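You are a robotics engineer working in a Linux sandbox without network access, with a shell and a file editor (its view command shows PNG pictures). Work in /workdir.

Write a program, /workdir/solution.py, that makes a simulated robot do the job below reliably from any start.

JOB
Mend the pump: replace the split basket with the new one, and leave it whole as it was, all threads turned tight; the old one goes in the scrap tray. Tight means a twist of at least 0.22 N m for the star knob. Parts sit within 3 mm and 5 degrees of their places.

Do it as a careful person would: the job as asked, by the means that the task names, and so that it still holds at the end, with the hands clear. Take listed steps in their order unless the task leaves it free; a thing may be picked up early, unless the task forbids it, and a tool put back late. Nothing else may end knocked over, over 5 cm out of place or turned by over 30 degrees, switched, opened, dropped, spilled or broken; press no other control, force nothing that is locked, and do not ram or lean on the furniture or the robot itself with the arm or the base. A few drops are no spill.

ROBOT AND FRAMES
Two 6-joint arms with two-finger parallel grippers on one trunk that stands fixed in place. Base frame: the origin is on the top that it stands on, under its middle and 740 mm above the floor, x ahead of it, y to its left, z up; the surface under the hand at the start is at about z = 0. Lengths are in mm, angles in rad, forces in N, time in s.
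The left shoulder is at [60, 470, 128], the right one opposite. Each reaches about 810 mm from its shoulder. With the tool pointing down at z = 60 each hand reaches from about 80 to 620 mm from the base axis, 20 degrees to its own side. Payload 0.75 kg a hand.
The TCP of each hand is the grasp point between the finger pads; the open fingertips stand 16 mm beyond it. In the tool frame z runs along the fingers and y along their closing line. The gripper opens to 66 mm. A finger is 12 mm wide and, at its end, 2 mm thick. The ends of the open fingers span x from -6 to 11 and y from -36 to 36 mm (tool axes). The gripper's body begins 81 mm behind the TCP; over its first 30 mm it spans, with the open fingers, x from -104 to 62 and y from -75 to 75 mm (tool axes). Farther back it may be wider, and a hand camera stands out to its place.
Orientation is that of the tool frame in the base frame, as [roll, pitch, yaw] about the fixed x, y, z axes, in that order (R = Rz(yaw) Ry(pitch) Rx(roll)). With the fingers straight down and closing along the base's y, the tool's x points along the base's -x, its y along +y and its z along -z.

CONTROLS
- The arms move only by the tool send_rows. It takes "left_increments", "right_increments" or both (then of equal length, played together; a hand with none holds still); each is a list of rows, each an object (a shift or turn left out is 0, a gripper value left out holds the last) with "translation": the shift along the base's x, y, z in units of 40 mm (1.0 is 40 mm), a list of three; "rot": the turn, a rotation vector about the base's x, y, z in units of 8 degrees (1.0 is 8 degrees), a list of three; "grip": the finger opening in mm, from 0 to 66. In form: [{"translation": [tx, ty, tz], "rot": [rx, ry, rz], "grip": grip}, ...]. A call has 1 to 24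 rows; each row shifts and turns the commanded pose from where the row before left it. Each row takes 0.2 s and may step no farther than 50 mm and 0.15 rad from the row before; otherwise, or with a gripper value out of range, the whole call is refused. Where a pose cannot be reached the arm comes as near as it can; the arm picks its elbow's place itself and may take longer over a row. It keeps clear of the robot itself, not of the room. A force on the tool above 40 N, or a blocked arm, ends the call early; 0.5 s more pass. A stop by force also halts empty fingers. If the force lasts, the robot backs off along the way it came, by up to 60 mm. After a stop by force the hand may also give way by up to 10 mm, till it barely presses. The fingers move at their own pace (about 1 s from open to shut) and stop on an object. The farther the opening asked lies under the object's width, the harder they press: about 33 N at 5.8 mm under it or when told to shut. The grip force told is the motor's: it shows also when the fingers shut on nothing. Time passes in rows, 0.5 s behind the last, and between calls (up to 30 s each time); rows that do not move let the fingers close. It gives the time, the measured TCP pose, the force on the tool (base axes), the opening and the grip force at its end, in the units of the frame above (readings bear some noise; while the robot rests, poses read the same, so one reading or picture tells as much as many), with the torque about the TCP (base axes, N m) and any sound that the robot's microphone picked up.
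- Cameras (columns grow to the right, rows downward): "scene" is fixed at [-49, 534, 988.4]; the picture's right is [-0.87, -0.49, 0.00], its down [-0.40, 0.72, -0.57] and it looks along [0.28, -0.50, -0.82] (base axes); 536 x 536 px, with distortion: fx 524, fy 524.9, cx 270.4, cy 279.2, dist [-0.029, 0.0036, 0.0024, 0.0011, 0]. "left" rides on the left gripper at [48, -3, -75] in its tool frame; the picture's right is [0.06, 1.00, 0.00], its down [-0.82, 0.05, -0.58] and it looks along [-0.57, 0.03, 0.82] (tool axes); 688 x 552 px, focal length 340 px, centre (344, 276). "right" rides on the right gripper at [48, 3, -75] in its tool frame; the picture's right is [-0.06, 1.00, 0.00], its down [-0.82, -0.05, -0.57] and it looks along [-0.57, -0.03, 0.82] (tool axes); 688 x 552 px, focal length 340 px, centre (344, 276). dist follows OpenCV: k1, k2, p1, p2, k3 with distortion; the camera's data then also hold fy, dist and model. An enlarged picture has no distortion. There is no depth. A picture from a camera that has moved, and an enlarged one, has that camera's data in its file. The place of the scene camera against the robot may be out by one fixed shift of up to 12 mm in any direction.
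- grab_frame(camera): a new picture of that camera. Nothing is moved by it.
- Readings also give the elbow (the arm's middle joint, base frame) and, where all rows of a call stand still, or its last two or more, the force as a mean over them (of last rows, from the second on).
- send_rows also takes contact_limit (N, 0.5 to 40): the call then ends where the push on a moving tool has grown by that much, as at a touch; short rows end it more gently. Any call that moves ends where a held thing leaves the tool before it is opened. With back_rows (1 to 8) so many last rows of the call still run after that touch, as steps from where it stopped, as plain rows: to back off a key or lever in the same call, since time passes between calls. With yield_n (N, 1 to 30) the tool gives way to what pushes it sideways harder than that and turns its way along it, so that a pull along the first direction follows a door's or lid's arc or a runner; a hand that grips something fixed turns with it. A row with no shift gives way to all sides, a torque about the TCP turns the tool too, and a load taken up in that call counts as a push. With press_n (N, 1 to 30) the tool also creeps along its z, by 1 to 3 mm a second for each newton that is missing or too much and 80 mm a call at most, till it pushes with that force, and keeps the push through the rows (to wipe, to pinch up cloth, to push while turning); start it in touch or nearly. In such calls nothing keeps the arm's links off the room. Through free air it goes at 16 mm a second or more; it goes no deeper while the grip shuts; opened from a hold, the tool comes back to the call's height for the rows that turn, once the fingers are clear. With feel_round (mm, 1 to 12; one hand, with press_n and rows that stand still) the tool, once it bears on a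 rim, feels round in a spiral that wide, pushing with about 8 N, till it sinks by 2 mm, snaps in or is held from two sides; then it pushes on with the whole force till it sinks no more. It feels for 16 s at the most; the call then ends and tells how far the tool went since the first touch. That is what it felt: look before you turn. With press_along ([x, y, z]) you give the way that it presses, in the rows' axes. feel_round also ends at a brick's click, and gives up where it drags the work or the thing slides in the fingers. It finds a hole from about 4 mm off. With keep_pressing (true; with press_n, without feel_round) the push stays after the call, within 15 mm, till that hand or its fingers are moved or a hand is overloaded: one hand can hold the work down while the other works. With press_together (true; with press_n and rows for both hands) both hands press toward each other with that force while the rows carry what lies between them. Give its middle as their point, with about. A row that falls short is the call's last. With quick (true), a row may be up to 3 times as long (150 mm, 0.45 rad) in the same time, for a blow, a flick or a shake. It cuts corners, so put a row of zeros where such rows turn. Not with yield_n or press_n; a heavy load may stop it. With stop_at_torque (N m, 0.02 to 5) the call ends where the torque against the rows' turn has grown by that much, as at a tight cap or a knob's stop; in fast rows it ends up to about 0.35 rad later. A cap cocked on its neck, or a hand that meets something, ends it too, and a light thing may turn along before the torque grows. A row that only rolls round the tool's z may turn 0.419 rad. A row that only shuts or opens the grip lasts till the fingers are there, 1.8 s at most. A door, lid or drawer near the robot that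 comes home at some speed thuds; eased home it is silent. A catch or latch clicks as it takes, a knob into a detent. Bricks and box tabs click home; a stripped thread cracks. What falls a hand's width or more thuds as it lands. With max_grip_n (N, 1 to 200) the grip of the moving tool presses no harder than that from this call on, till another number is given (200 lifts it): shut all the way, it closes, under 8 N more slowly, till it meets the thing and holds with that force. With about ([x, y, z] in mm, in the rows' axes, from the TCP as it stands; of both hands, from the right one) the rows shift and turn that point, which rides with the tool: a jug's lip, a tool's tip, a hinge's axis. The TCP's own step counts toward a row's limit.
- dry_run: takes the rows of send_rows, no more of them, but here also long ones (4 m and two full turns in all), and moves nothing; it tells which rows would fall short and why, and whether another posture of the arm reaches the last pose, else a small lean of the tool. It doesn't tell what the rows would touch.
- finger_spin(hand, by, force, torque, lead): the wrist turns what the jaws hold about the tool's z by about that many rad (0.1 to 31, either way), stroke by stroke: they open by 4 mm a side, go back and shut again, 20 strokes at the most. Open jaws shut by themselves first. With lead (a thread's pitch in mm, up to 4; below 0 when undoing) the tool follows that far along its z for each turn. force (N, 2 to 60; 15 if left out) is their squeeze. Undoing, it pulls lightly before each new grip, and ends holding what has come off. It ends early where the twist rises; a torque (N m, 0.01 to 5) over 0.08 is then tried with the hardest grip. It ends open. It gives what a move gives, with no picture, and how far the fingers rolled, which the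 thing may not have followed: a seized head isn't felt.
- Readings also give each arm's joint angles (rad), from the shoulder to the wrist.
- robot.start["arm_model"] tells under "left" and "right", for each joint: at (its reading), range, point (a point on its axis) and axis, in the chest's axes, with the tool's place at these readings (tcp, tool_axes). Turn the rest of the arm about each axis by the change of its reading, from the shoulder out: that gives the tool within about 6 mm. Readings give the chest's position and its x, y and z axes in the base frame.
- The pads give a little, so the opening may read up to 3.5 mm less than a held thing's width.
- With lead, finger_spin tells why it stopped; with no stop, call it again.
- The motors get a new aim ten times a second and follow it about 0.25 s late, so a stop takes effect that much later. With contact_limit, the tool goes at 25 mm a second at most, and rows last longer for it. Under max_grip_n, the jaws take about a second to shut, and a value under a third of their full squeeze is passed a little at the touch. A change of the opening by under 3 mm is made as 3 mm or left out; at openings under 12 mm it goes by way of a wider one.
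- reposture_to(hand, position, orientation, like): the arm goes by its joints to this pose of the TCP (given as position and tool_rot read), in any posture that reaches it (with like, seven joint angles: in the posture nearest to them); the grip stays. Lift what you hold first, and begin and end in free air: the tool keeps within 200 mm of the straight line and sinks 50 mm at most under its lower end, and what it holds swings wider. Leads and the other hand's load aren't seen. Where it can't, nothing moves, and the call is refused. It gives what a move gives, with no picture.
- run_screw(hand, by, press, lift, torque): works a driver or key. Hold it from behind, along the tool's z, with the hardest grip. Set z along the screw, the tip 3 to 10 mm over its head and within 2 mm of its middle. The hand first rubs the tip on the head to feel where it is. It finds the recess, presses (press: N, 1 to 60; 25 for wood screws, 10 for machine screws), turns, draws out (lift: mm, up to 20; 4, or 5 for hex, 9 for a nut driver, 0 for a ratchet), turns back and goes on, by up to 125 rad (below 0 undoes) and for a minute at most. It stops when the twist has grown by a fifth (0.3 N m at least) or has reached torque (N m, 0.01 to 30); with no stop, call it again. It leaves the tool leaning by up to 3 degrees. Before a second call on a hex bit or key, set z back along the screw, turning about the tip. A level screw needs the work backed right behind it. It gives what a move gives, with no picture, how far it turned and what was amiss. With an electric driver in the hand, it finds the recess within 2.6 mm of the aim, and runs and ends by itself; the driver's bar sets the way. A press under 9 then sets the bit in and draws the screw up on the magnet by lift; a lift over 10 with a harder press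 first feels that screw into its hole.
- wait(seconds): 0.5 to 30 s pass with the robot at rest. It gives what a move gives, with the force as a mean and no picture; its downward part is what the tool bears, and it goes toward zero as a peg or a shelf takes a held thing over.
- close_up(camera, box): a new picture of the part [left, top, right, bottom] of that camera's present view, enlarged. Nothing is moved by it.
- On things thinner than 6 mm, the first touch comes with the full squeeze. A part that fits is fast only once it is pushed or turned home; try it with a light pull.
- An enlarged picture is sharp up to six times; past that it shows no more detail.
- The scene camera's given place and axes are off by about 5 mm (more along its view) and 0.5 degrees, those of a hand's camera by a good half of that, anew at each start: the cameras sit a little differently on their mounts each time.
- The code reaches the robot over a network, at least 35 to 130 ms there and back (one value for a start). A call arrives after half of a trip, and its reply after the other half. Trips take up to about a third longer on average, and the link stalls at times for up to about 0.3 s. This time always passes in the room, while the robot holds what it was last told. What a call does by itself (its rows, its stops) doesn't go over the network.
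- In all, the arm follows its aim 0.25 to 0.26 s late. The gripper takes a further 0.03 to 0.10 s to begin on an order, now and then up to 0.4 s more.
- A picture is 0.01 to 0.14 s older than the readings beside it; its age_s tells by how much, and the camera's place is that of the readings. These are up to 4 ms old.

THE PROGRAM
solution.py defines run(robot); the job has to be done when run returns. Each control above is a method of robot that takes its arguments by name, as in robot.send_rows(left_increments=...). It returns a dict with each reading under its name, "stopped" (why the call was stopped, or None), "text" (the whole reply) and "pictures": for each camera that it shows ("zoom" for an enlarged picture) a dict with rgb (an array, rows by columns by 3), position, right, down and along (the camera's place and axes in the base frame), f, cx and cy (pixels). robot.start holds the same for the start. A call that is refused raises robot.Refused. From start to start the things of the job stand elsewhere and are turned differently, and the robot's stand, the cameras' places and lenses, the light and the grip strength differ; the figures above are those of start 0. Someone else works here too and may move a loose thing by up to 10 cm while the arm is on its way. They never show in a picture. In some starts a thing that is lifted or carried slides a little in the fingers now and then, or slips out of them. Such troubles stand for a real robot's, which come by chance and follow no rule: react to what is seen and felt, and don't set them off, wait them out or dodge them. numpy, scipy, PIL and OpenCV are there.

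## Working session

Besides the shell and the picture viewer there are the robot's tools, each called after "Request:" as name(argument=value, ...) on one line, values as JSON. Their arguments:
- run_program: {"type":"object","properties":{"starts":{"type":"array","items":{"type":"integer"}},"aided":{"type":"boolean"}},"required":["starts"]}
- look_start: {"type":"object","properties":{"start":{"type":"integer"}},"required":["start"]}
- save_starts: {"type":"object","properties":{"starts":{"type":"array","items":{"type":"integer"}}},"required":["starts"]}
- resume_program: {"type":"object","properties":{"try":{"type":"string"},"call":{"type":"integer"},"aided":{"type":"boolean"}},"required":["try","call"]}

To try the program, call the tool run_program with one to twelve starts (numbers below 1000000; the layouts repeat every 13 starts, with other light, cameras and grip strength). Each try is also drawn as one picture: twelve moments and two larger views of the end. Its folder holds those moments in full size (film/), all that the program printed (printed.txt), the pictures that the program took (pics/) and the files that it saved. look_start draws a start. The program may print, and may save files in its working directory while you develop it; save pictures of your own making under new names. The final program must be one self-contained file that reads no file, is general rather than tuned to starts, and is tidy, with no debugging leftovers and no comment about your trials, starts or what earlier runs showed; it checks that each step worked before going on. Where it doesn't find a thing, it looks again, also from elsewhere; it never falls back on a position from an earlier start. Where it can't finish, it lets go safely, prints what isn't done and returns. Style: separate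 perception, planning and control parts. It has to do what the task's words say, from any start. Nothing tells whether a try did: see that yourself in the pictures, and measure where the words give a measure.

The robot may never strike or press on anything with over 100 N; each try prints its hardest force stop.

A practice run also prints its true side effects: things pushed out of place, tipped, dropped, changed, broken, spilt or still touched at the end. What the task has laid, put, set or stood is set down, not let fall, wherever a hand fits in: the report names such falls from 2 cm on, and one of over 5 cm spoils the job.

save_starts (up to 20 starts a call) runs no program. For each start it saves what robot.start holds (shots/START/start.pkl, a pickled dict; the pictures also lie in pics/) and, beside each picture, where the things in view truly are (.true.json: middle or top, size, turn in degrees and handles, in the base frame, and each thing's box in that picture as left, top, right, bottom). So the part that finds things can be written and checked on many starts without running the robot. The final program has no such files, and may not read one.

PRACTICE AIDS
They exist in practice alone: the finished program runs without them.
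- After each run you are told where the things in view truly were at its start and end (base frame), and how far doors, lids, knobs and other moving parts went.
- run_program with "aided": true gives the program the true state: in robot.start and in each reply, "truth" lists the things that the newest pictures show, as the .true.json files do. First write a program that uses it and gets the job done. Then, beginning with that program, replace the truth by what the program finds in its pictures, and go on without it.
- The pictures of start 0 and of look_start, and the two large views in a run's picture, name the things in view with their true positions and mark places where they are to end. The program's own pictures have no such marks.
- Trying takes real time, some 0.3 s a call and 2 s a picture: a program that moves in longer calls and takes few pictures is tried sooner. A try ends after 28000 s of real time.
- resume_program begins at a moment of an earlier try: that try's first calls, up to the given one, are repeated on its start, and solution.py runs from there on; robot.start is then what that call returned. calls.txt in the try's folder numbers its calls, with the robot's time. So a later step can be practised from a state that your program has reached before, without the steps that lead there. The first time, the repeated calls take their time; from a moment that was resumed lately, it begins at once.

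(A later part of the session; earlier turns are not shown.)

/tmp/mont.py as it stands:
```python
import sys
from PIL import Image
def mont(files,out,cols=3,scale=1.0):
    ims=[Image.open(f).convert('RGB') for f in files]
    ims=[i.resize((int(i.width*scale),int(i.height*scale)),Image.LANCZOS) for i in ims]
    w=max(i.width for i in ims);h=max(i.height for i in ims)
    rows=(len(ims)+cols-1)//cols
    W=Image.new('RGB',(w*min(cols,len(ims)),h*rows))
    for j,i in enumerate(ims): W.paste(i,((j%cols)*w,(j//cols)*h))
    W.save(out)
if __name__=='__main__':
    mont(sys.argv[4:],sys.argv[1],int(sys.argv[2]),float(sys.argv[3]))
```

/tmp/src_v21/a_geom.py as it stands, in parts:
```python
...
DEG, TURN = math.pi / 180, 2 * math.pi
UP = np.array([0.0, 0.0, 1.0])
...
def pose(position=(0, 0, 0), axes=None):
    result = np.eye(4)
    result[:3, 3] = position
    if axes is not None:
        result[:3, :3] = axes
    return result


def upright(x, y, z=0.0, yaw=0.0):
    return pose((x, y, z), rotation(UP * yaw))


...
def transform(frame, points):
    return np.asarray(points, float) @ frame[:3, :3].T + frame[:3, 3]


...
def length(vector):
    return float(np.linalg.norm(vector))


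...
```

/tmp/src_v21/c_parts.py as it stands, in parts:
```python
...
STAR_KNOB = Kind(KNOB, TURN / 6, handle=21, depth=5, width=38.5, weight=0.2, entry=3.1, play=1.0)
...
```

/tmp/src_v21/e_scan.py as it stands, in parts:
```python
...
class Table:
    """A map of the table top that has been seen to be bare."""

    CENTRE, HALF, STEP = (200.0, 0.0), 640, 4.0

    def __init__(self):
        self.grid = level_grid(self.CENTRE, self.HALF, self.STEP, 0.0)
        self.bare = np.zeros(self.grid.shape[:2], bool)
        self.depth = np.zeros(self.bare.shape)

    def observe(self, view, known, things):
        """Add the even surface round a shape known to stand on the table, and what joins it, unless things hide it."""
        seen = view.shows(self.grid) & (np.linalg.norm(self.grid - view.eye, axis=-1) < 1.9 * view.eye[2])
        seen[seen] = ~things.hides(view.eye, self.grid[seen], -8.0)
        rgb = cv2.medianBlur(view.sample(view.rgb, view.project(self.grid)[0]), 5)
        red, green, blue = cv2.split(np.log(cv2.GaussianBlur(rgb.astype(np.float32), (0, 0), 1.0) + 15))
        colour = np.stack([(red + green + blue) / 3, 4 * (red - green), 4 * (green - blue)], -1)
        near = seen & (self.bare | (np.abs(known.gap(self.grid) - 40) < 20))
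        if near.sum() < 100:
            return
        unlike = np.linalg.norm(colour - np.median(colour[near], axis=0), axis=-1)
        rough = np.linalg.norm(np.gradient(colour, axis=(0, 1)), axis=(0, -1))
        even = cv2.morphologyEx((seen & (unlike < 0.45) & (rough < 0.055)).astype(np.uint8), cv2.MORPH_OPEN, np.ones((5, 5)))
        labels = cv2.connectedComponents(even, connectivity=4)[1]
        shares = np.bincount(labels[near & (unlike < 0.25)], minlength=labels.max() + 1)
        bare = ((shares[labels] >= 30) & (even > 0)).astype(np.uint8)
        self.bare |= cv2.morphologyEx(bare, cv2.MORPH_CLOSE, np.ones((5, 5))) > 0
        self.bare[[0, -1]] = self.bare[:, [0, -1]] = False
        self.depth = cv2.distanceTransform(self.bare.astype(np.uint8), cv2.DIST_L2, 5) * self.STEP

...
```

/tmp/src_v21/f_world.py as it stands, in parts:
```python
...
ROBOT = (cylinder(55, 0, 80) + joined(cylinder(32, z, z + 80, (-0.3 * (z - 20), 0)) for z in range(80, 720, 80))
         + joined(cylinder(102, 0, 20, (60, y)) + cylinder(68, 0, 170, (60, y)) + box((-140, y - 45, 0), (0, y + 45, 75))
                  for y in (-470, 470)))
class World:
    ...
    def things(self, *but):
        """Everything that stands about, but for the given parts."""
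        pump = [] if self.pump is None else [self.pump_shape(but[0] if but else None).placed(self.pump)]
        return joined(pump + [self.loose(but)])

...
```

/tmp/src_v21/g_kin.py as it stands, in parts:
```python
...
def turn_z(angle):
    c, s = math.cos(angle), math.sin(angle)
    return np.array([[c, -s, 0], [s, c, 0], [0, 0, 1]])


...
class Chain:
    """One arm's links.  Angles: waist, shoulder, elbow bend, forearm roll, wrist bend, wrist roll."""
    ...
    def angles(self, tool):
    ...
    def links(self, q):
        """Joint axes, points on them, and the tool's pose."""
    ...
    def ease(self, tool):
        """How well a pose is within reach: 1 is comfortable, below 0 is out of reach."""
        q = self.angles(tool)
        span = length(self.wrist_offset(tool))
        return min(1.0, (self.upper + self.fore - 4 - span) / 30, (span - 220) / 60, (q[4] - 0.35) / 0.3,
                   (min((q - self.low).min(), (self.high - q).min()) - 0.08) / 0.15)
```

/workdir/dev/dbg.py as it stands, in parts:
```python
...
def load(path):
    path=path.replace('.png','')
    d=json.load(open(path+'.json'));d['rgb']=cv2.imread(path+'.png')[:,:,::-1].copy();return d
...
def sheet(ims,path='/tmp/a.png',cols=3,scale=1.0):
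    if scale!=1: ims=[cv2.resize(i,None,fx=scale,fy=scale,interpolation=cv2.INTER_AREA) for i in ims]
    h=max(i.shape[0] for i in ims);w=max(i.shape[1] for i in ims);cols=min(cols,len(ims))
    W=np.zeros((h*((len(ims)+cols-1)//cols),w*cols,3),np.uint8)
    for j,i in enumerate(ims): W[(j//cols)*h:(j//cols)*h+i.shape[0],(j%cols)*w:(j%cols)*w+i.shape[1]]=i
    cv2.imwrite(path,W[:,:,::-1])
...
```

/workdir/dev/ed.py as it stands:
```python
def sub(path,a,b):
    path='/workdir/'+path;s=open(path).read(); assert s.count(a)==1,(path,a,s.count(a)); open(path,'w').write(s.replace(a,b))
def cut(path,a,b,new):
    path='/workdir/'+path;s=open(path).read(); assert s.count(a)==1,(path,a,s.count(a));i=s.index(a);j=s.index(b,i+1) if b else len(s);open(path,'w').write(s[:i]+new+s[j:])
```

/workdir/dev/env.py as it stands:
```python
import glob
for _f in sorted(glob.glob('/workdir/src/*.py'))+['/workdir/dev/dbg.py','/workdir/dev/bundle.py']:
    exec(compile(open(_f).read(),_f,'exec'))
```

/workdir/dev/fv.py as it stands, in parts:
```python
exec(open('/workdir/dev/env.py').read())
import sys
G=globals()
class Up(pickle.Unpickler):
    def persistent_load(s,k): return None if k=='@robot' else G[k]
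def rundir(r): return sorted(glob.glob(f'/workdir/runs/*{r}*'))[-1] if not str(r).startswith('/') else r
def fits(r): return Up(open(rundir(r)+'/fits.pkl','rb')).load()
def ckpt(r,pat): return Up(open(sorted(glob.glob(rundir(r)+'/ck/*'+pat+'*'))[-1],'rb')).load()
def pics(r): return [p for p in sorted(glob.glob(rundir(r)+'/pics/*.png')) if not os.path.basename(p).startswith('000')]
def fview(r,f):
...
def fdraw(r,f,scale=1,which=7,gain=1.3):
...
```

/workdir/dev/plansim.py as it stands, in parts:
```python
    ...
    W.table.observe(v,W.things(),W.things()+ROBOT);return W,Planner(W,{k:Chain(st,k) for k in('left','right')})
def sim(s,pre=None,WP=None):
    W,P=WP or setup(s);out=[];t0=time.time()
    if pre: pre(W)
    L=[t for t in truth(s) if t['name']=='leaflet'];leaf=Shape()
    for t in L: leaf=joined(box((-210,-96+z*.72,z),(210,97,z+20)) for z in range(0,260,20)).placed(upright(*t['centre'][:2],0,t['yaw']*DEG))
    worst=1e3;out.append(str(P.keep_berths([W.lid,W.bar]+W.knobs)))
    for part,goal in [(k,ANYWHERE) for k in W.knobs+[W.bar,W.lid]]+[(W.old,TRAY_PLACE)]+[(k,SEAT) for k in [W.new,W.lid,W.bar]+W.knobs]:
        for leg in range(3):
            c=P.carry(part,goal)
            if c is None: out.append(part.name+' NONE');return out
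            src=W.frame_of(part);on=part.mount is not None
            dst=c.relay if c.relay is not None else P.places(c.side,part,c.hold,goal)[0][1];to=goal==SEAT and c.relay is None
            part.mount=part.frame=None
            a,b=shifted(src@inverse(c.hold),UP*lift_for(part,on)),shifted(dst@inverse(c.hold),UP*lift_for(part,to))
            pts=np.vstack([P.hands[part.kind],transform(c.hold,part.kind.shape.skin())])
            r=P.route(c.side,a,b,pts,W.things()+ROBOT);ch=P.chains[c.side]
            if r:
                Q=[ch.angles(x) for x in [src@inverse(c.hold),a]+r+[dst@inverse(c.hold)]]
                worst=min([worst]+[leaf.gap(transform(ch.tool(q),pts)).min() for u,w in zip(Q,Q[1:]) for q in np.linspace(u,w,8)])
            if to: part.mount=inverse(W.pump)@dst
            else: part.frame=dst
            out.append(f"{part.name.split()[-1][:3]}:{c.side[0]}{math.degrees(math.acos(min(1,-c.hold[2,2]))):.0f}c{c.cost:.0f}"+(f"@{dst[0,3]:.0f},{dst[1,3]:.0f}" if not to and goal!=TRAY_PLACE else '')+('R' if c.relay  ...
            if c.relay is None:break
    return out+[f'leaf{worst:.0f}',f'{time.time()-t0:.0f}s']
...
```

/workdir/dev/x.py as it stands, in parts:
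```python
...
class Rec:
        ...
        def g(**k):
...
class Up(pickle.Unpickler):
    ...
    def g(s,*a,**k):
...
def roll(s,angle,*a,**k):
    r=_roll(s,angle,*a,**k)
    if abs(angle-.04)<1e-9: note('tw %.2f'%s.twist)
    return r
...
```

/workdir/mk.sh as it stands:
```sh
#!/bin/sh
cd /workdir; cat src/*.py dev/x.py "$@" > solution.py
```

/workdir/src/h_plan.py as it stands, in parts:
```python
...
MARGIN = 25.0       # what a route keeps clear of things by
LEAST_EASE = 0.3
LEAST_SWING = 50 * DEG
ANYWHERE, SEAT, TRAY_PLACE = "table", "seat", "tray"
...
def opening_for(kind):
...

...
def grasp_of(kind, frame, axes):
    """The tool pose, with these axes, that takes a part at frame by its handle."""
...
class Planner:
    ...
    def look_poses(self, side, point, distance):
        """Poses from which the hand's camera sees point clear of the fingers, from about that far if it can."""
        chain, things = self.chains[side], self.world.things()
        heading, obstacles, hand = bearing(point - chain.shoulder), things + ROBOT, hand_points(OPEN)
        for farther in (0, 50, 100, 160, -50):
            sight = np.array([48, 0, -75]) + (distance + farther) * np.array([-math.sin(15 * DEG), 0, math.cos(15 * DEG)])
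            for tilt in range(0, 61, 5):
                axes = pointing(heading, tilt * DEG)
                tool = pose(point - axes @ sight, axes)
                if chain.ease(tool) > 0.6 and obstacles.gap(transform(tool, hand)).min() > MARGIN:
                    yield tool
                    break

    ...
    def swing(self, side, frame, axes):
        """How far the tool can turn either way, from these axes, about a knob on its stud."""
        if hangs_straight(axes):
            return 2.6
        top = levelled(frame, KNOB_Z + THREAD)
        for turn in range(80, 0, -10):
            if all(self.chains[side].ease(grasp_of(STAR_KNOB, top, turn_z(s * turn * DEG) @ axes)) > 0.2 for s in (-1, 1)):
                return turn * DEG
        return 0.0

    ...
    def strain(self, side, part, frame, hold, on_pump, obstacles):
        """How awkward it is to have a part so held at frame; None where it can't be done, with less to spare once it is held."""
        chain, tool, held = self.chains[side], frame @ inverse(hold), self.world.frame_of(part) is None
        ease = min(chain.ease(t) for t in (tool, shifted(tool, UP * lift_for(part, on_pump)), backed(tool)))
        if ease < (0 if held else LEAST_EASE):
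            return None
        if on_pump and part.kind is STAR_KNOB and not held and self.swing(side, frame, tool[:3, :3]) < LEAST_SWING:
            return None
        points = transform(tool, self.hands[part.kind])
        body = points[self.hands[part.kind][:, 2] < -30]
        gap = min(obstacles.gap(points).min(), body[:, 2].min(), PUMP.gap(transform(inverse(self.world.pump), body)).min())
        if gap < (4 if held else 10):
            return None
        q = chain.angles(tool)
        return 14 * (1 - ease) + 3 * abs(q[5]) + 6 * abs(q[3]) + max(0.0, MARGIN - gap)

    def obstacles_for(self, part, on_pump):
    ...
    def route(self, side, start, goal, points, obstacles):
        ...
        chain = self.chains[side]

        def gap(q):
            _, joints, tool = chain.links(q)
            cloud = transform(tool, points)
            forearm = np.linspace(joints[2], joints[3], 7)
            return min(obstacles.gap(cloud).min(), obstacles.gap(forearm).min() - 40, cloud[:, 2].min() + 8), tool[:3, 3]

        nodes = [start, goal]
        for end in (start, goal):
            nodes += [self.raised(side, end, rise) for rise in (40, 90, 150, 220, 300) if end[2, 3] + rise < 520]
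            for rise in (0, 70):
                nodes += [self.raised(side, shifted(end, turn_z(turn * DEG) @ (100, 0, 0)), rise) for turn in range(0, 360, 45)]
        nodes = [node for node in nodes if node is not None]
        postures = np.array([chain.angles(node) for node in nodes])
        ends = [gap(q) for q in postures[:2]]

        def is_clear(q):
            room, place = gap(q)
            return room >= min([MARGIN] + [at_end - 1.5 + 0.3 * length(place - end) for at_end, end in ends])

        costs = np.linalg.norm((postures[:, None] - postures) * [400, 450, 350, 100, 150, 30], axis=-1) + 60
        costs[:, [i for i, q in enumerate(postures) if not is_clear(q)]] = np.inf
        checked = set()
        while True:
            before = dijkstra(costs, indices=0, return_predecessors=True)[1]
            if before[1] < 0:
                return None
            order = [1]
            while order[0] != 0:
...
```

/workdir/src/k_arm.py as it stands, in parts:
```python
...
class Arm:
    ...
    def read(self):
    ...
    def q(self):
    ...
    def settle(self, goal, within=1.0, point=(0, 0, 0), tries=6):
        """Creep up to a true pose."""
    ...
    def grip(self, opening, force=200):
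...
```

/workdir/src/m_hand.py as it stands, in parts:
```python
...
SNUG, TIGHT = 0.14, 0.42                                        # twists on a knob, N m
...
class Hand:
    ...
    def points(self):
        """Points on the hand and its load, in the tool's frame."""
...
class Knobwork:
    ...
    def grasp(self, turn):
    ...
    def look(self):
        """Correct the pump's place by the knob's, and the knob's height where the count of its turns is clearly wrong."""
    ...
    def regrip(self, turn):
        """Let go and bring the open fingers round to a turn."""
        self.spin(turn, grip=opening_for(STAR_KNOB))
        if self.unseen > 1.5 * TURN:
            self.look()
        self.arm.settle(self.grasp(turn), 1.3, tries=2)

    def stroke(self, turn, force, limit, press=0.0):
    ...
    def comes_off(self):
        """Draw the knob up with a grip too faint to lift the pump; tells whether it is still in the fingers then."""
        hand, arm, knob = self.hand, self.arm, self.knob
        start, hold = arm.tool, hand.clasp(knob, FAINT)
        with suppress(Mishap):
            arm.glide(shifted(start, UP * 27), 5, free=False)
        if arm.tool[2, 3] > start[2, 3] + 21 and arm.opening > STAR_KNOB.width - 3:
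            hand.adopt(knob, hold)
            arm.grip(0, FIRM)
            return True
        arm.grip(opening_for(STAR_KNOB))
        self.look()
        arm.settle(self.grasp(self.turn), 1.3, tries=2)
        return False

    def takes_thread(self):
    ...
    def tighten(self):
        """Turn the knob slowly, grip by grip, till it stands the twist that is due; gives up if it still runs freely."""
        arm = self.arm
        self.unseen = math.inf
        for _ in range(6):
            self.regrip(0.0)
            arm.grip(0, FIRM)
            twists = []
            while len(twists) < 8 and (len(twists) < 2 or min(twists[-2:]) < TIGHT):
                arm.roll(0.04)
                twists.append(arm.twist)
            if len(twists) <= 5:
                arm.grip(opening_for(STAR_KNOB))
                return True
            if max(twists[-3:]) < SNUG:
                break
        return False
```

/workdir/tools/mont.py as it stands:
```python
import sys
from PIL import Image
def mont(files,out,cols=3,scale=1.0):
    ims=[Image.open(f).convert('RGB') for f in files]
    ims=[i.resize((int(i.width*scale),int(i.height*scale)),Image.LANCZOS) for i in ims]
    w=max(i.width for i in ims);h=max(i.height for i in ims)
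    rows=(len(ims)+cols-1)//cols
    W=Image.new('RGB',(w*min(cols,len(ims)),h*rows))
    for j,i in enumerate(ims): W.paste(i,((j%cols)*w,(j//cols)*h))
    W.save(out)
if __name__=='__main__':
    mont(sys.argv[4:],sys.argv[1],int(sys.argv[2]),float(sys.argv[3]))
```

```bash
cd /workdir && cat > /tmp/t3.py <<'EOF'
import pickle,numpy as np
exec(open('/workdir/dev/fv.py').read().split("if __name__")[0])
np.set_printoptions(precision=0,suppress=True,linewidth=200)
for r in('024_start21','021_start21','021_start15','021_start24'):
    D=[d for d in Up(open(f'/workdir/runs/{r}/drives.pkl','rb')).load() if len(d['aims']) and np.abs(d['q']-d['due']).max()<0.08]
    A=np.array([d['aims'][-1] for d in D]);Q=np.array([d['q'] for d in D]);print(r)
    for lo,hi in zip([.1,.3,.35,.4,.45,.5,.55,.6,.7,.9,1.2],[.3,.35,.4,.45,.5,.55,.6,.7,.9,1.2,3]):
        m=(A[:,2]>lo)&(A[:,2]<=hi)
        if m.sum(): print(lo,hi,m.sum(),'mean',(Q-A)[m].mean(0)*1e3,'sd',(Q-A)[m].std(0)*1e3)
L=pickle.load(open('/workdir/runs/024_start21/log.pkl','rb'))
st=pickle.load(open('/workdir/shots/21/start.pkl','rb'));c=Chain(st,'left')
np.set_printoptions(precision=3)
for n,name,a,rep in L:
    if 637<=n<=648 and 'left_position' in rep:
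        print(n,np.array(rep['left_joint angles']),c.angles(pose(rep['left_position'],Rotation.from_euler('xyz',rep['left_tool_rot']).as_matrix())),[l for l in rep['text'].split('\n') if 'allow' in l][:1])
EOF
python /tmp/t3.py
```

```text
024_start21
0.1 0.3 3 mean [ 0. 28. -1. -1.  6. -0.] sd [ 1.  6. 12.  1.  5.  1.]
0.3 0.35 16 mean [ 1. 19. 15. -2. -3.  1.] sd [ 2.  8. 10.  3.  6.  3.]
0.35 0.4 43 mean [ 1. 19. 17. -2. -5.  2.] sd [ 1.  6. 13.  2.  8.  3.]
0.4 0.45 14 mean [  2.  14.  27.  -1. -11.   1.] sd [ 1.  4. 12.  1.  8.  3.]
0.45 0.5 1 mean [ 1. 27. -0.  1.  5.  1.] sd [0. 0. 0. 0. 0. 0.]
0.5 0.55 7 mean [ 1. 25.  4. -0.  2.  4.] sd [ 3.  8. 15.  1.  6.  2.]
0.55 0.6 4 mean [ 1. 24.  0. -1.  5. -1.] sd [3. 3. 6. 3. 3. 2.]
0.6 0.7 15 mean [ 0. 25.  8. -2. -0.  2.] sd [2. 5. 6. 2. 4. 3.]
1.2 3 6 mean [ 3. 15.  1. -0.  5.  7.] sd [2. 9. 5. 3. 3. 5.]
021_start21
0.3 0.35 1 mean [-0. 22. 16. -1. -6. -0.] sd [0. 0. 0. 0. 0. 0.]
0.4 0.45 5 mean [ 1. 21.  9.  3.  1.  1.] sd [3. 6. 7. 5. 2. 3.]
0.45 0.5 10 mean [-0. 28. -6.  4.  8. -4.] sd [ 1.  4. 12.  3.  8.  3.]
0.5 0.55 35 mean [-1. 26. -1.  4.  4. -3.] sd [ 2.  7. 10.  4.  6.  6.]
0.55 0.6 61 mean [ 0. 24.  2. -0.  3.  0.] sd [1. 6. 7. 3. 6. 5.]
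0.6 0.7 83 mean [-0. 24.  2.  0.  3.  0.] sd [2. 6. 8. 3. 6. 4.]
0.7 0.9 14 mean [-1. 21.  2.  1.  4. -2.] sd [ 4.  8. 10.  3.  6.  5.]
0.9 1.2 32 mean [ 0. 25.  4. -1.  3.  0.] sd [2. 6. 7. 4. 5. 5.]
1.2 3 122 mean [ 0. 16.  5. -1.  1.  2.] sd [3. 8. 5. 4. 5. 6.]
021_start15
0.4 0.45 1 mean [ -1.  31. -15.   2.  10.  -0.] sd [0. 0. 0. 0. 0. 0.]
0.45 0.5 6 mean [ 0. 21.  3. -0.  5. -2.] sd [2. 5. 8. 3. 6. 3.]
0.5 0.55 8 mean [ 0. 21.  1.  0.  7.  1.] sd [ 3. 10. 13.  3.  6.  3.]
0.55 0.6 4 mean [ 1. 24. -7.  1.  8. -1.] sd [3. 3. 5. 1. 4. 1.]
0.6 0.7 72 mean [-0. 22.  8. -0.  1. -2.] sd [1. 3. 7. 2. 5. 3.]
0.7 0.9 14 mean [ 1. 19.  7.  2.  2.  1.] sd [ 2.  6. 11.  2.  5.  3.]
0.9 1.2 31 mean [ 1. 18. 10.  2.  0. -2.] sd [2. 5. 7. 3. 5. 3.]
1.2 3 99 mean [ 0. 13.  6.  0.  2. -1.] sd [3. 7. 5. 3. 4. 4.]
021_start24
0.4 0.45 1 mean [ 3. 21. 12. -3. -8. -1.] sd [0. 0. 0. 0. 0. 0.]
0.45 0.5 2 mean [-1. 17.  6. -0.  4. -3.] sd [2. 4. 3. 0. 4. 2.]
0.5 0.55 1 mean [-1. 22.  3.  2.  1. -5.] sd [0. 0. 0. 0. 0. 0.]
0.55 0.6 4 mean [-1. 20.  8. -1. -3. -5.] sd [2. 7. 9. 2. 4. 2.]
0.6 0.7 31 mean [-0. 23.  8.  1. -2. -4.] sd [1. 5. 5. 2. 4. 3.]
0.7 0.9 46 mean [-0. 22.  6. -0. -0. -3.] sd [2. 5. 6. 2. 4. 4.]
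0.9 1.2 75 mean [ 0. 22.  7.  0. -2. -2.] sd [1. 5. 6. 2. 4. 3.]
1.2 3 95 mean [-0. 15.  6.  1. -1. -4.] sd [3. 8. 5. 2. 4. 5.]
637 [ 1.096  0.613  0.     0.628 -0.223  1.712  0.93 ] [-1.096  0.81   0.43   0.223  1.713 -0.93 ] ["left joints allow a turn about the tool's z of: [3.84, -2.094]"]
638 [ 0.88   0.616  0.     0.621  0.368  1.719 -0.895] [-0.88   0.813  0.423 -0.367  1.719  0.894] ["left joints allow a turn about the tool's z of: [2.094, -3.84]"]
639 [ 1.098  0.616  0.     0.621 -0.225  1.717  0.934] [-1.098  0.814  0.423  0.226  1.718 -0.935] ["left joints allow a turn about the tool's z of: [3.84, -2.094]"]
640 [ 0.88   0.609  0.     0.646  0.367  1.703 -0.897] [-0.88   0.807  0.446 -0.367  1.705  0.895] ["left joints allow a turn about the tool's z of: [2.094, -3.84]"]
641 [ 1.098  0.604  0.     0.653 -0.22   1.7    0.937] [-1.097  0.799  0.459  0.221  1.698 -0.938] ["left joints allow a turn about the tool's z of: [3.84, -2.094]"]
642 [ 1.096  0.613  0.     0.632 -0.213  1.712  0.935] [-1.097  0.81   0.433  0.215  1.714 -0.937] ["left joints allow a turn about the tool's z of: [3.84, -2.094]"]
643 [ 1.093  0.611  0.     0.656 -0.218  1.698  0.937] [-1.092  0.809  0.457  0.218  1.699 -0.937] ["left joints allow a turn about the tool's z of: [3.84, -2.094]"]
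644 [ 0.881  0.604  0.     0.665  0.351  1.688 -0.904] [-0.882  0.804  0.463 -0.353  1.69   0.901] ["left joints allow a turn about the tool's z of: [2.094, -3.84]"]
645 [ 1.094  0.599  0.     0.675 -0.215  1.684  0.937] [-1.095  0.797  0.477  0.216  1.686 -0.938] ["left joints allow a turn about the tool's z of: [3.84, -2.094]"]
646 [ 1.094  0.621  0.     0.614 -0.22   1.716  0.929] [-1.094  0.818  0.415  0.219  1.716 -0.929] ["left joints allow a turn about the tool's z of: [3.84, -2.094]"]
647 [ 1.094  0.62   0.     0.62  -0.215  1.716  0.929] [-1.094  0.817  0.423  0.216  1.715 -0.931] ["left joints allow a turn about the tool's z of: [3.84, -2.094]"]
648 [1.007 0.452 0.    0.908 0.016 1.461 0.173] [-1.008  0.649  0.71  -0.015  1.461 -0.175] ["left joints allow a turn about the tool's z of: [3.142, -2.793]"]
```

```bash
cd /workdir && python - <<'EOF'
import sys; sys.path.insert(0,'/workdir/dev')
from ed import *
sub('src/m_hand.py','''        arm.grip(opening_for(STAR_KNOB))
        self.look()
        arm.settle(self.grasp(self.turn), 1.3, tries=2)
        return False
''','''        arm.grip(opening_for(STAR_KNOB))
        self.unseen = math.inf
        return False
''')
sub('src/m_hand.py','''        self.arm.settle(self.grasp(turn), 1.3, tries=2)
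''','''        self.arm.settle(self.grasp(turn), 1.3, tries=3)
''')
sub('src/m_hand.py','''            twists = []
            while len(twists) < 8 and (len(twists) < 2 or min(twists[-2:]) < TIGHT):
                arm.roll(0.04)
                twists.append(arm.twist)
            if len(twists) <= 5:
''','''            twists = [0.0]
            while len(twists) <= 10 and twists[-1] < TIGHT:
                arm.roll(0.03)
                twists.append(arm.twist)
            if len(twists) <= 7:
''')
sub('dev/x.py','abs(angle-.04)','abs(angle-.03)')
sub('src/h_plan.py','LEAST_SWING = 50 * DEG','LEAST_SWING = 45 * DEG')
sub('src/h_plan.py','''        for turn in range(80, 0, -10):
            if all(self.chains[side].ease(grasp_of(STAR_KNOB, top, turn_z(s * turn * DEG) @ axes)) > 0.2 for s in (-1, 1)):''','''        for turn in range(80, 0, -5):
            if all(self.chains[side].ease(grasp_of(STAR_KNOB, top, turn_z(s * turn * DEG) @ axes)) > 0.55 for s in (-1, 1)):''')
EOF
python - <<'EOF'
exec(open('/workdir/dev/env.py').read())
import json
for s in range(13):
    T={}
    for f in glob.glob(f'/workdir/shots/{s}/pics/*.true.json')+glob.glob(f'/workdir/shots/{s}/*.true.json'):
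        j=json.load(open(f));j=j['things'] if isinstance(j,dict) else j
        for t in j: T[t['name']+str(t.get('centre',t.get('top')))]=t
    print(s,[(t['name'],t.get('centre',t.get('top')),t.get('yaw'),t.get('size')) for t in T.values() if t['name'] not in('pool pump','star knob','clamp bar','strainer lid','split basket','new basket','scrap tray')])
EOF
ls shots/0 shots/0/pics
```

```text
0 [('garden sliding door', [467.0, 813.0, 394.0], None, None), ('leaflet', [529.0, 191.0, 133.0], -92.0, [420.0, 193.0, 265.0])]
1 []
2 [('garden sliding door', [567.0, 763.0, 394.0], None, None), ('leaflet', [612.0, 310.0, 133.0], -91.0, [420.0, 193.0, 265.0])]
3 [('leaflet', [644.0, 360.0, 133.0], -91.0, [420.0, 193.0, 265.0])]
4 [('garden sliding door', [567.0, 763.0, 394.0], None, None), ('leaflet', [617.0, 316.0, 133.0], -88.0, [420.0, 193.0, 265.0])]
5 [('garden sliding door', [567.0, 763.0, 394.0], None, None)]
6 [('garden sliding door', [567.0, 763.0, 394.0], None, None)]
7 [('garden sliding door', [567.0, 763.0, 394.0], None, None)]
8 [('leaflet', [463.0, 339.0, 133.0], -87.0, [420.0, 193.0, 265.0]), ('garden sliding door', [417.0, 813.0, 394.0], None, None)]
9 []
10 [('garden sliding door', [567.0, 763.0, 394.0], None, None), ('leaflet', [624.0, 262.0, 133.0], -86.0, [420.0, 193.0, 265.0])]
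11 []
12 []
shots/0:
pics
start.pkl

shots/0/pics:
000_left.json
000_left.png
000_left.true.json
000_right.json
000_right.png
000_right.true.json
000_scene.json
000_scene.png
000_scene.true.json
```

```bash
cd /workdir && python tools/mont.py /tmp/a.png 4 0.75 $(for s in 0 1 2 3 4 5 6 7 8 9 10 11; do echo shots/$s/pics/000_scene.png; done)
```

```text
(no output)
```

View /tmp/a.png

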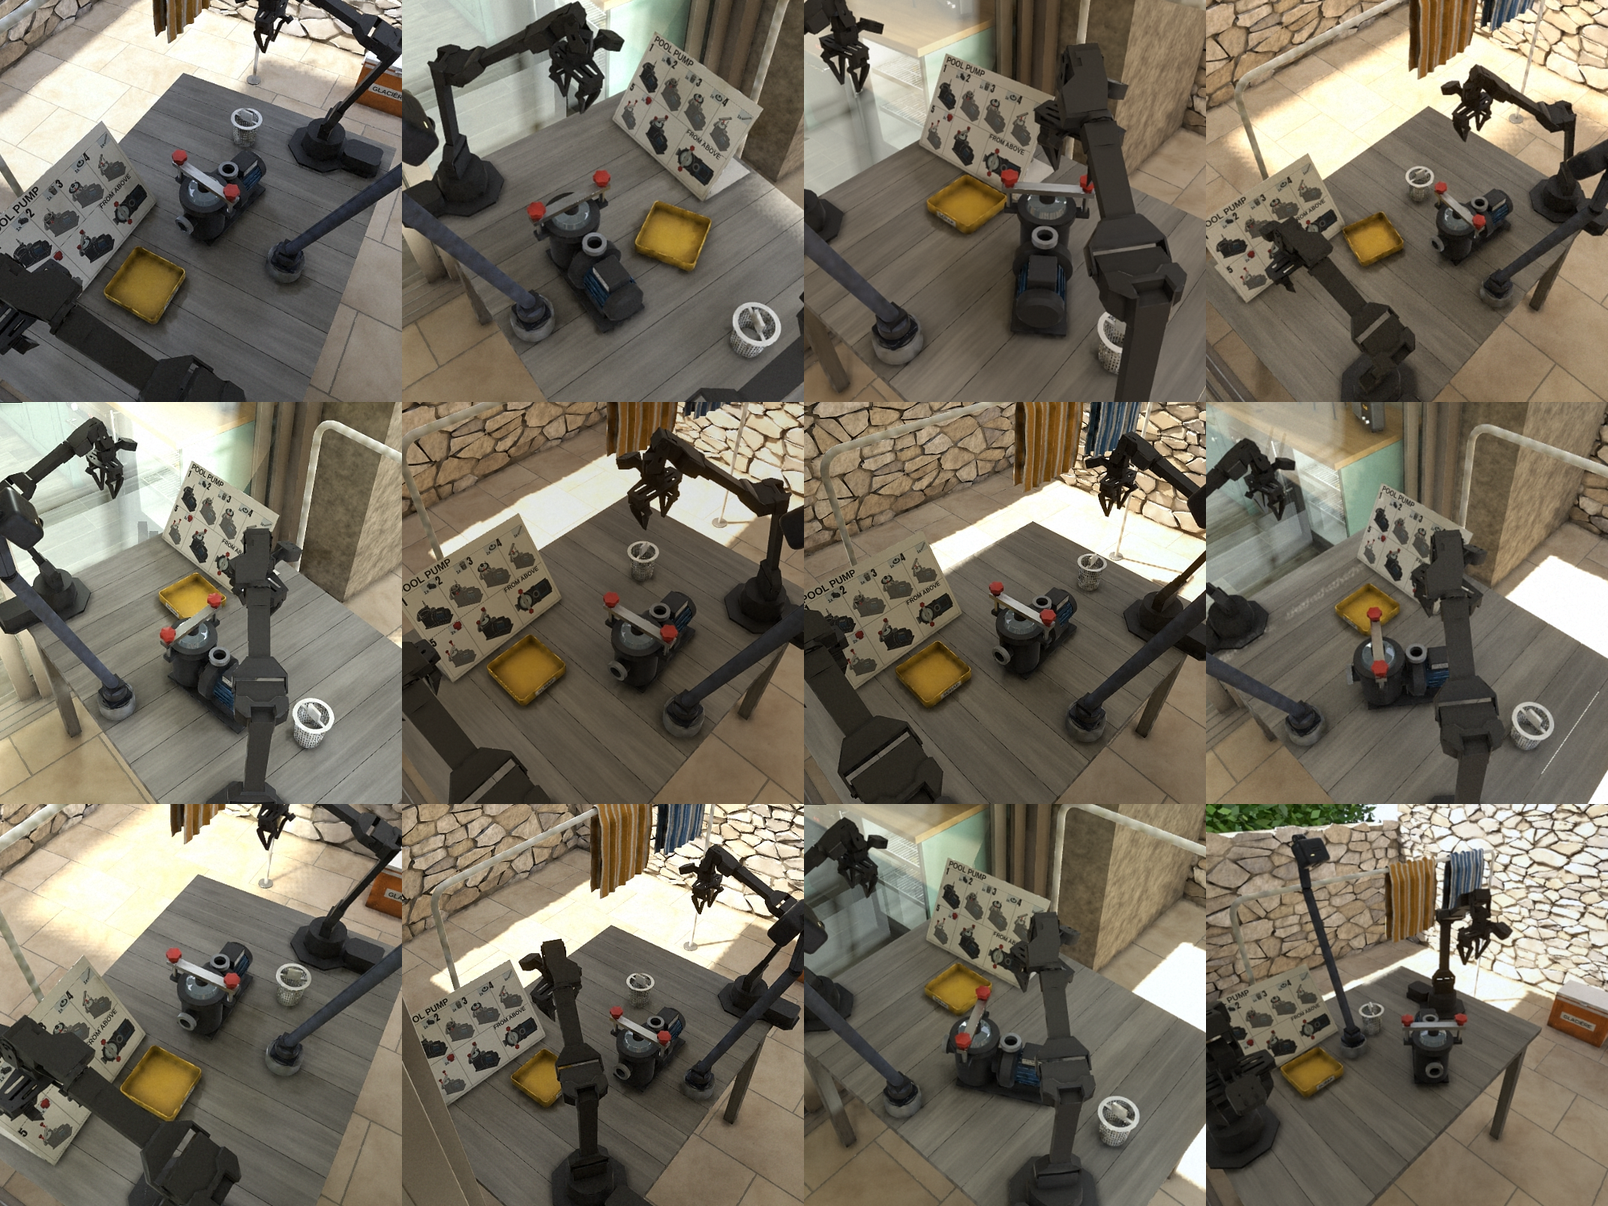

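```bash
cd /workdir && cat dev/tmap.py; cat > dev/umap.py <<'EOF'
exec(open('/workdir/dev/fv.py').read().split("if __name__")[0])
def umap(r,pat='_end'):
    n,job=ckpt(r,pat);W=job.world;T=W.table;g=T.grid
    im=np.zeros(g.shape[:2]+(3,),np.uint8);im[T.bare]=(120,120,120)
    known=(W.things()+ROBOT).gap(g+UP*10)<10;im[known]=(0,0,200)
    unk=(~T.bare&~known).astype(np.uint8)
    d=cv2.distanceTransform(unk,cv2.DIST_L2,5)*4
    core=d>70;dd=cv2.distanceTransform((~core).astype(np.uint8),cv2.DIST_L2,5)*4
    im[(dd<95)&(unk>0)]=(120,40,40)
    L=pickle.load(open(rundir(r)+'/log.pkl','rb'))
    for _,_,_,rep in L:
        tr=rep.get('truth');tr=tr['things'] if isinstance(tr,dict) else tr or []
        t=[t for t in tr if t['name']=='leaflet']
        if t:
            P=transform(upright(*t[0]['centre'][:2],0,t[0]['yaw']*DEG),[(-210,-96,0),(210,-96,0),(210,96,0),(-210,96,0)])
            cv2.polylines(im,[((P[:,:2]-g[0,0,:2])/4).astype(np.int32)],True,(255,255,0));break
    return cv2.resize(im[::-1],None,fx=1.5,fy=1.5,interpolation=cv2.INTER_NEAREST)
if __name__=='__main__': sheet([umap(r,'0_star' if 0 else 'star_knob_table') for r in sys.argv[1:]],cols=3,scale=1)
EOF
python dev/umap.py 021_start21 021_start15 021_start24
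```

```text
exec(open('/workdir/dev/fv.py').read().split("if __name__")[0])
def tmap(job):
    w=job.world;T=w.table;im=np.zeros(T.bare.shape+(3,),np.uint8);im[T.bare]=(120,120,120)
    im[(w.things()+ROBOT).gap(T.grid+UP*10)<0]=(200,60,60)
    for p in w.parts:
        if p.berth is not None: im[p.kind.shape.placed(p.berth).gap(T.grid+UP*10)<0]=(60,200,60)
    return cv2.resize(np.ascontiguousarray(im[::-1,::-1].transpose(1,0,2)),None,fx=2,fy=2,interpolation=0)
if __name__=='__main__':
    r=sys.argv[1];n,job=ckpt(r,sys.argv[2] if len(sys.argv)>2 else 'end')
    sc=[p for p in pics(r) if 'scene' in p]
    sheet([tmap(job),load(sc[-1])['rgb']],cols=2)
    for p in job.world.parts: print(p.name,None if p.berth is None else p.berth[:2,3])
```

View /tmp/a.png

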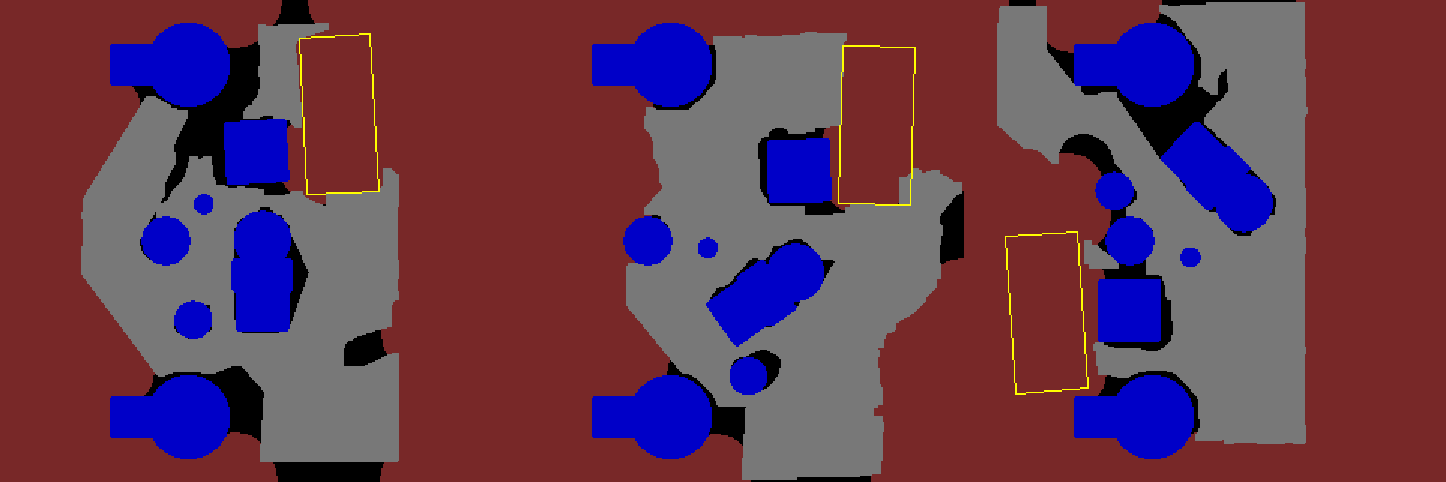

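```bash
cd /workdir && python - <<'EOF'
import sys; sys.path.insert(0,'/workdir/dev')
from ed import *
sub('src/e_scan.py','''    """A map of the table top that has been seen to be bare."""

    CENTRE, HALF, STEP = (200.0, 0.0), 640, 4.0
''','''    """A map of the table top that has been seen to be bare, and of the wide areas in which anything may stand."""

    CENTRE, HALF, STEP = (200.0, 0.0), 640, 4.0
    TALLEST = 275.0     # of the things that may stand there
''')
sub('src/e_scan.py','''        self.depth = np.zeros(self.bare.shape)
''','''        self.depth = np.zeros(self.bare.shape)
        self.from_unknown = np.full(self.bare.shape, -1e3)

    def depths(self, area):
        return cv2.distanceTransform(area.astype(np.uint8), cv2.DIST_L2, 5) * self.STEP
''')
cut('src/e_scan.py','''        self.depth = cv2.distanceTransform(self.bare''',None,'''        self.depth = self.depths(self.bare)
        unknown = ~self.bare & (things.gap(self.grid + UP * 10) > 10)
        unknown &= self.depths(self.depths(unknown) < 70) < 95
        self.from_unknown = self.depths(~unknown) - self.depths(unknown)

    def cells(self, points):
        index = np.clip(np.round((points[..., :2] - self.grid[0, 0, :2]) / self.STEP).astype(int), 0, len(self.depth) - 1)
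        return index[..., 1], index[..., 0]

    def room(self, points):
        """How far points lie inside the bare parts."""
        return self.depth[self.cells(points)]

    def clearance(self, points):
        """How far points lie beside or over whatever may stand in the unknown areas."""
        return np.maximum(self.from_unknown[self.cells(points)], points[..., 2] - self.TALLEST)
''')
sub('src/h_plan.py','''                if chain.ease(tool) > 0.6 and obstacles.gap(transform(tool, hand)).min() > MARGIN:
''','''                points = transform(tool, hand)
                if chain.ease(tool) > 0.6 and min(obstacles.gap(points).min(), self.world.table.clearance(points).min()) > MARGIN:
''')
sub('src/h_plan.py','''        return 14 * (1 - ease) + 3 * abs(q[5]) + 6 * abs(q[3]) + max(0.0, MARGIN - gap)
''','''        return (14 * (1 - ease) + 3 * abs(q[5]) + 6 * abs(q[3]) + max(0.0, MARGIN - gap)
                + 0.3 * max(0.0, -self.world.table.clearance(points).min()))
''')
cut('src/h_plan.py','''        def gap(q):
''','''        nodes = [start, goal]''','''        def gaps(q):
            """From the known things and from the unknown areas; and where the tool is."""
            _, joints, tool = chain.links(q)
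            cloud = transform(tool, points)
            forearm = np.linspace(joints[2], joints[3], 7)
            known = min(obstacles.gap(cloud).min(), obstacles.gap(forearm).min() - 40, cloud[:, 2].min() + 8)
            return np.array([known, self.world.table.clearance(cloud).min()]), tool[:3, 3]

''')
cut('src/h_plan.py','''        ends = [gap(q) for q in postures[:2]]''','''        costs = np.linalg''','''        ends = [gaps(q) for q in postures[:2]]

        def is_clear(q):
            room, place = gaps(q)
            near_ends = [at_end - (1.5, 20) + np.array([0.3, 0.15]) * length(place - end) for at_end, end in ends]
            return (room >= np.min([(MARGIN, 10)] + near_ends, axis=0)).all()

''')
EOF
sed -i 's/def sim(s,pre=None,WP=None):/def sim(s,pre=None,WP=None):/' dev/plansim.py; (python dev/plansim.py 0 3 4 5 6 7 > /tmp/p1.txt 2>&1 &) ; python dev/plansim.py 1 8 9 10 11; sleep 20; cat /tmp/p1.txt
```

```text
1 True kno:l0c4@420,360/4 kno:l0c2@460,200/3 clamp bar NONE
8 True kno:r26c58@420,-480/3 kno:r4c18@480,-400/4 bar:l16c27@100,100/2 lid:l20c21@-80,180/3 bas:l24c27/2 bas:r20c34/3 lid:l16c23/3 bar:l16c30/2 kno:r28c69/3 kno:r4c21/4 leaf80 24s
9 True kno:l0c2@280,560/2 kno:l0c3@280,440/2 bar:l0c5@40,220/3 lid:l0c2@420,500/3 bas:l0c5/2 bas:r32c56/3 lid:l0c2/3 bar:l0c6/3 kno:l0c5/2 kno:l0c9/2 leaf1000 16s
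10 True kno:r2c22@460,-560/5 kno:r0c0@400,-600/3 bar:r0c2@40,-200/4 lid:r0c0@560,-420/X bas:l32c45/3 bas:r0c12/3 lid:r0c0/X bar:r0c2/4 kno:r4c26/3 kno:r0c0/3 leaf92 21s
11 True kno:l0c6@160,-40/3 kno:l0c5@420,400/2 bar:l0c5@380,280/4 lid:l0c4@340,500/4 bas:l12c63R/2 bas:r0c6/1 bas:l4c27/4 lid:l0c4/4 bar:l0c6/4 kno:l0c6/3 kno:l0c15/2 leaf1000 14s
0 True kno:r16c34@480,-520/2 kno:l0c10@-80,140/X bar:l20c26@80,160/2 lid:r16c14@520,-380/2 bas:l28c25/2 bas:r20c25/2 lid:r16c14/2 bar:l16c30/2 kno:r16c35/2 kno:l0c11/X leaf93 13s
3 True kno:r2c15@340,-480/2 kno:r0c3@100,100/2 bar:r0c6@620,-380/2 lid:r8c7@440,-380/2 bas:l28c24/2 bas:r8c18/3 lid:r8c7/2 bar:r4c9/2 kno:r4c20/2 kno:r0c10/2 leaf74 11s
4 True kno:r8c33@420,-520/3 kno:r0c0@540,-420/4 bar:r0c3@40,-180/3 lid:r4c7@580,-260/X bas:l28c24/2 bas:r4c20/3 lid:r4c7/X bar:r0c3/3 kno:r8c35/3 kno:r0c0/4 leaf84 22s
5 True kno:r6c21@420,-20/2 kno:r0c0@500,-560/2 bar:r0c6@580,-240/3 lid:r8c9@360,-520/3 bas:l24c18/2 bas:r12c27/2 lid:r8c9/3 bar:r4c7/3 kno:r8c22/2 kno:r0c0/2 leaf1000 12s
6 True kno:r18c40@560,-560/3 kno:r0c2@500,-500/3 bar:r0c13@120,80/2 lid:r16c14@620,-400/3 bas:l28c25/2 bas:r20c33/4 lid:r16c14/3 bar:r0c13/2 kno:r20c42/3 kno:r0c4/3 leaf1000 20s
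7 True kno:l14c31@420,400/2 kno:r0c0@600,-420/2 bar:r0c1@580,-300/3 lid:r0c1@80,-200/3 bas:l36c43/2 bas:r0c24/3 lid:r0c1/3 bar:r0c1/3 kno:l16c37/2 kno:r0c0/2 leaf1000 13s
```

```bash
cd /workdir && python - <<'EOF'
import sys; sys.path.insert(0,'/workdir/dev')
from ed import *
cut('src/h_plan.py','''        def is_clear(q):''',None,'''        def toll(q):
            """What it costs to pass through a posture: coming near known things is barred, near unknown areas dear."""
            room, place = gaps(q)
            near_ends = [at_end - (1.5, 20) + np.array([0.3, 0.15]) * length(place - end) for at_end, end in ends]
            lack = np.min([(MARGIN, 10)] + near_ends, axis=0) - room
            return np.inf if lack[0] > 0 else 15 * max(0.0, lack[1])

        lengths = np.linalg.norm((postures[:, None] - postures) * [400, 450, 350, 100, 150, 30], axis=-1) + 60
        costs, checked = lengths + [toll(q) for q in postures], set()
        while True:
            before = dijkstra(costs, indices=0, return_predecessors=True)[1]
            if before[1] < 0:
                return None
            order = [1]
            while order[0] != 0:
                order.insert(0, before[order[0]])
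            legs = [leg for leg in zip(order, order[1:]) if leg not in checked]
            if not legs:
                return [nodes[i] for i in order[1:]]
            a, b = legs[0]
            costs[a, b] += max(map(toll, np.linspace(postures[a], postures[b], 3 + int(lengths[a, b] / 22))[1:-1]))
            checked.add((a, b))
''')
EOF
(python dev/plansim.py 0 4 > /tmp/p1.txt 2>&1 &) ; python dev/plansim.py 8 10; sleep 10; cat /tmp/p1.txt
```

```text
8 True kno:r26c58@420,-480/3 kno:r4c18@480,-400/3 bar:l16c27@100,100/2 lid:l20c21@-80,180/3 bas:l24c27/2 bas:r20c34/3 lid:l16c23/3 bar:l16c30/2 kno:r28c69/3 kno:r4c21/3 leaf80 42s
10 True kno:r2c22@460,-560/4 kno:r0c0@400,-600/3 bar:r0c2@40,-200/4 lid:r0c0@560,-420/3 bas:l32c45/3 bas:r0c12/3 lid:r0c0/3 bar:r0c2/4 kno:r4c26/3 kno:r0c0/3 leaf92 51s
0 True kno:r16c34@480,-520/2 kno:l0c10@-80,140/4 bar:l20c26@80,160/2 lid:r16c14@520,-380/2 bas:l28c25/2 bas:r20c25/2 lid:r16c14/2 bar:l16c30/2 kno:r16c35/2 kno:l0c11/4 leaf93 23s
4 True kno:r8c33@420,-520/3 kno:r0c0@540,-420/4 bar:r0c3@40,-180/3 lid:r4c7@580,-260/3 bas:l28c24/2 bas:r4c20/3 lid:r4c7/3 bar:r0c3/3 kno:r8c35/3 kno:r0c0/4 leaf84 56s
```

```bash
cd /workdir && grep "stroke\|held star\|star knob believed\|tighten\|lowered" runs/021_start24/notes.txt | awk '$1>=385' | sed 's/  */ /g; s/p \[.*F/F/; s/hold.*//' | cut -c1-175 | awk '/stroke 5.20 -> 5/{n++; next} {if(n) print "   " n " full strokes"; n=0; print}'
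```

```text
 386 held star knob [160.1 -44.5 53.3 -88.4 0.3] true [([418.0, 462.0, 15.0], -115.0, 0), ([158.0, -42.0, 54.0], -89.0, 0)] 
 389 held star knob [244.8 43.4 262.7 -76.2 0.3] true [([418.0, 462.0, 15.0], -115.0, 0), ([244.0, 45.0, 264.0], -76.0, 0)] 
 391 held star knob [247.7 42. 252. -75.8 0.3] true [([418.0, 462.0, 15.0], -115.0, 0), ([245.0, 44.0, 252.0], -76.0, 0)] 
 395 lowered 0.6 F [0.6, -2.0, 3.0] tw -0.02 w 37.8 31.9
 396 stroke 0.50 -> 0.49 False z230.4 F [-0.5, 0.8, -7.0] tw 0.03 w 37.8 31.2
 400 held star knob [ 246.2 41.3 244.2 -105. 0.3] true [([418.0, 462.0, 15.0], -115.0, 0), ([244.0, 43.0, 245.0], -105.0, 0)] 
 405 star knob believed [ 246.2 41.8 243.9 -104.9 0. ] true [([418.0, 462.0, 15.0], -115.0, 0), ([244.0, 43.0, 245.0], -105.0, 0)]
   2 full strokes
 412 star knob believed [245.7 41.7 241.8 20.1 0. ] true [([418.0, 462.0, 15.0], -115.0, 0), ([244.0, 43.0, 243.0], 20.0, 0)]
   2 full strokes
 419 star knob believed [245.9 41.6 239.7 145.8 0. ] true [([418.0, 462.0, 15.0], -115.0, 0), ([244.0, 43.0, 241.0], 146.0, 0)]
   2 full strokes
 426 star knob believed [245.6 41.3 237.7 -86.4 0. ] true [([418.0, 462.0, 15.0], -115.0, 0), ([244.0, 43.0, 239.0], -87.0, 0)]
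   1 full strokes
 431 stroke 5.20 -> 1.70 True z223.0 F [0.4, 0.1, 0.4] tw -0.38 w 38.3 11.1
 431 # tighten left
 434 star knob believed [ 245.8 41.1 236.4 -122.5 0. ] true [([418.0, 462.0, 15.0], -115.0, 0), ([244.0, 43.0, 237.0], -123.0, 0)]
 442 star knob believed [ 246. 40.9 236.4 -124.1 0. ] true [([418.0, 462.0, 15.0], -115.0, 0), ([244.0, 43.0, 237.0], -124.0, 0)]
 447 star knob believed [ 420.6 461.3 13.4 -114.4 0. ] true [([418.0, 462.0, 15.0], -115.0, 0), ([244.0, 43.0, 237.0], -124.0, 0)]
 450 star knob believed [ 420.9 461.1 13.4 -114.4 0. ] true [([418.0, 462.0, 15.0], -115.0, 0), ([244.0, 43.0, 237.0], -124.0, 0)]
 455 held star knob [ 421.9 460.1 53.5 -114.3 0.5] true [([419.0, 461.0, 55.0], -115.0, 0), ([244.0, 43.0, 237.0], -124.0, 0)] 
 458 held star knob [ 361.3 163.4 260.9 -158.1 0.3] true [([359.0, 165.0, 262.0], -158.0, 0), ([244.0, 43.0, 237.0], -124.0, 0)] 
 460 held star knob [ 362.8 161.9 250.1 -158.2 0.2] true [([361.0, 163.0, 251.0], -158.0, 0), ([244.0, 43.0, 237.0], -124.0, 0)] 
 464 lowered 0.6 F [1.0, -1.4, 1.3] tw -0.05 w 38.1 31.5
 465 stroke 0.50 -> 0.49 False z230.4 F [3.3, -1.1, 9.2] tw 0.04 w 38.1 32.1
 469 held star knob [362.9 162.6 244.3 173.9 0.4] true [([361.0, 164.0, 245.0], 174.0, 0), ([244.0, 43.0, 237.0], -124.0, 0)] 
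 474 star knob believed [363. 163.2 243.9 174. 0. ] true [([361.0, 164.0, 245.0], 174.0, 0), ([244.0, 43.0, 237.0], -124.0, 0)]
   2 full strokes
 481 star knob believed [362.8 163.9 241.8 -59.6 0. ] true [([361.0, 165.0, 243.0], -60.0, 0), ([245.0, 44.0, 237.0], -124.0, 0)]
   2 full strokes
 489 star knob believed [363. 164.2 239.7 65.8 0. ] true [([361.0, 165.0, 241.0], 66.0, 0), ([245.0, 44.0, 237.0], -124.0, 0)]
   2 full strokes
 496 star knob believed [ 362.9 163.9 237.7 -168.7 0. ] true [([361.0, 165.0, 239.0], -169.0, 0), ([245.0, 44.0, 237.0], -124.0, 0)]
   1 full strokes
 501 stroke 5.20 -> 1.34 True z223.0 F [1.0, 0.1, 2.5] tw -0.21 w 38.1 9.1
 501 # tighten left
 504 star knob believed [ 363.2 163.9 236.4 -169.9 0. ] true [([361.0, 165.0, 237.0], -170.0, 0), ([245.0, 44.0, 237.0], -124.0, 0)]
 522 star knob believed [363.2 163.7 236.5 163.1 0. ] true [([361.0, 165.0, 237.0], 162.0, 0), ([245.0, 44.0, 237.0], -124.0, 0)]
```

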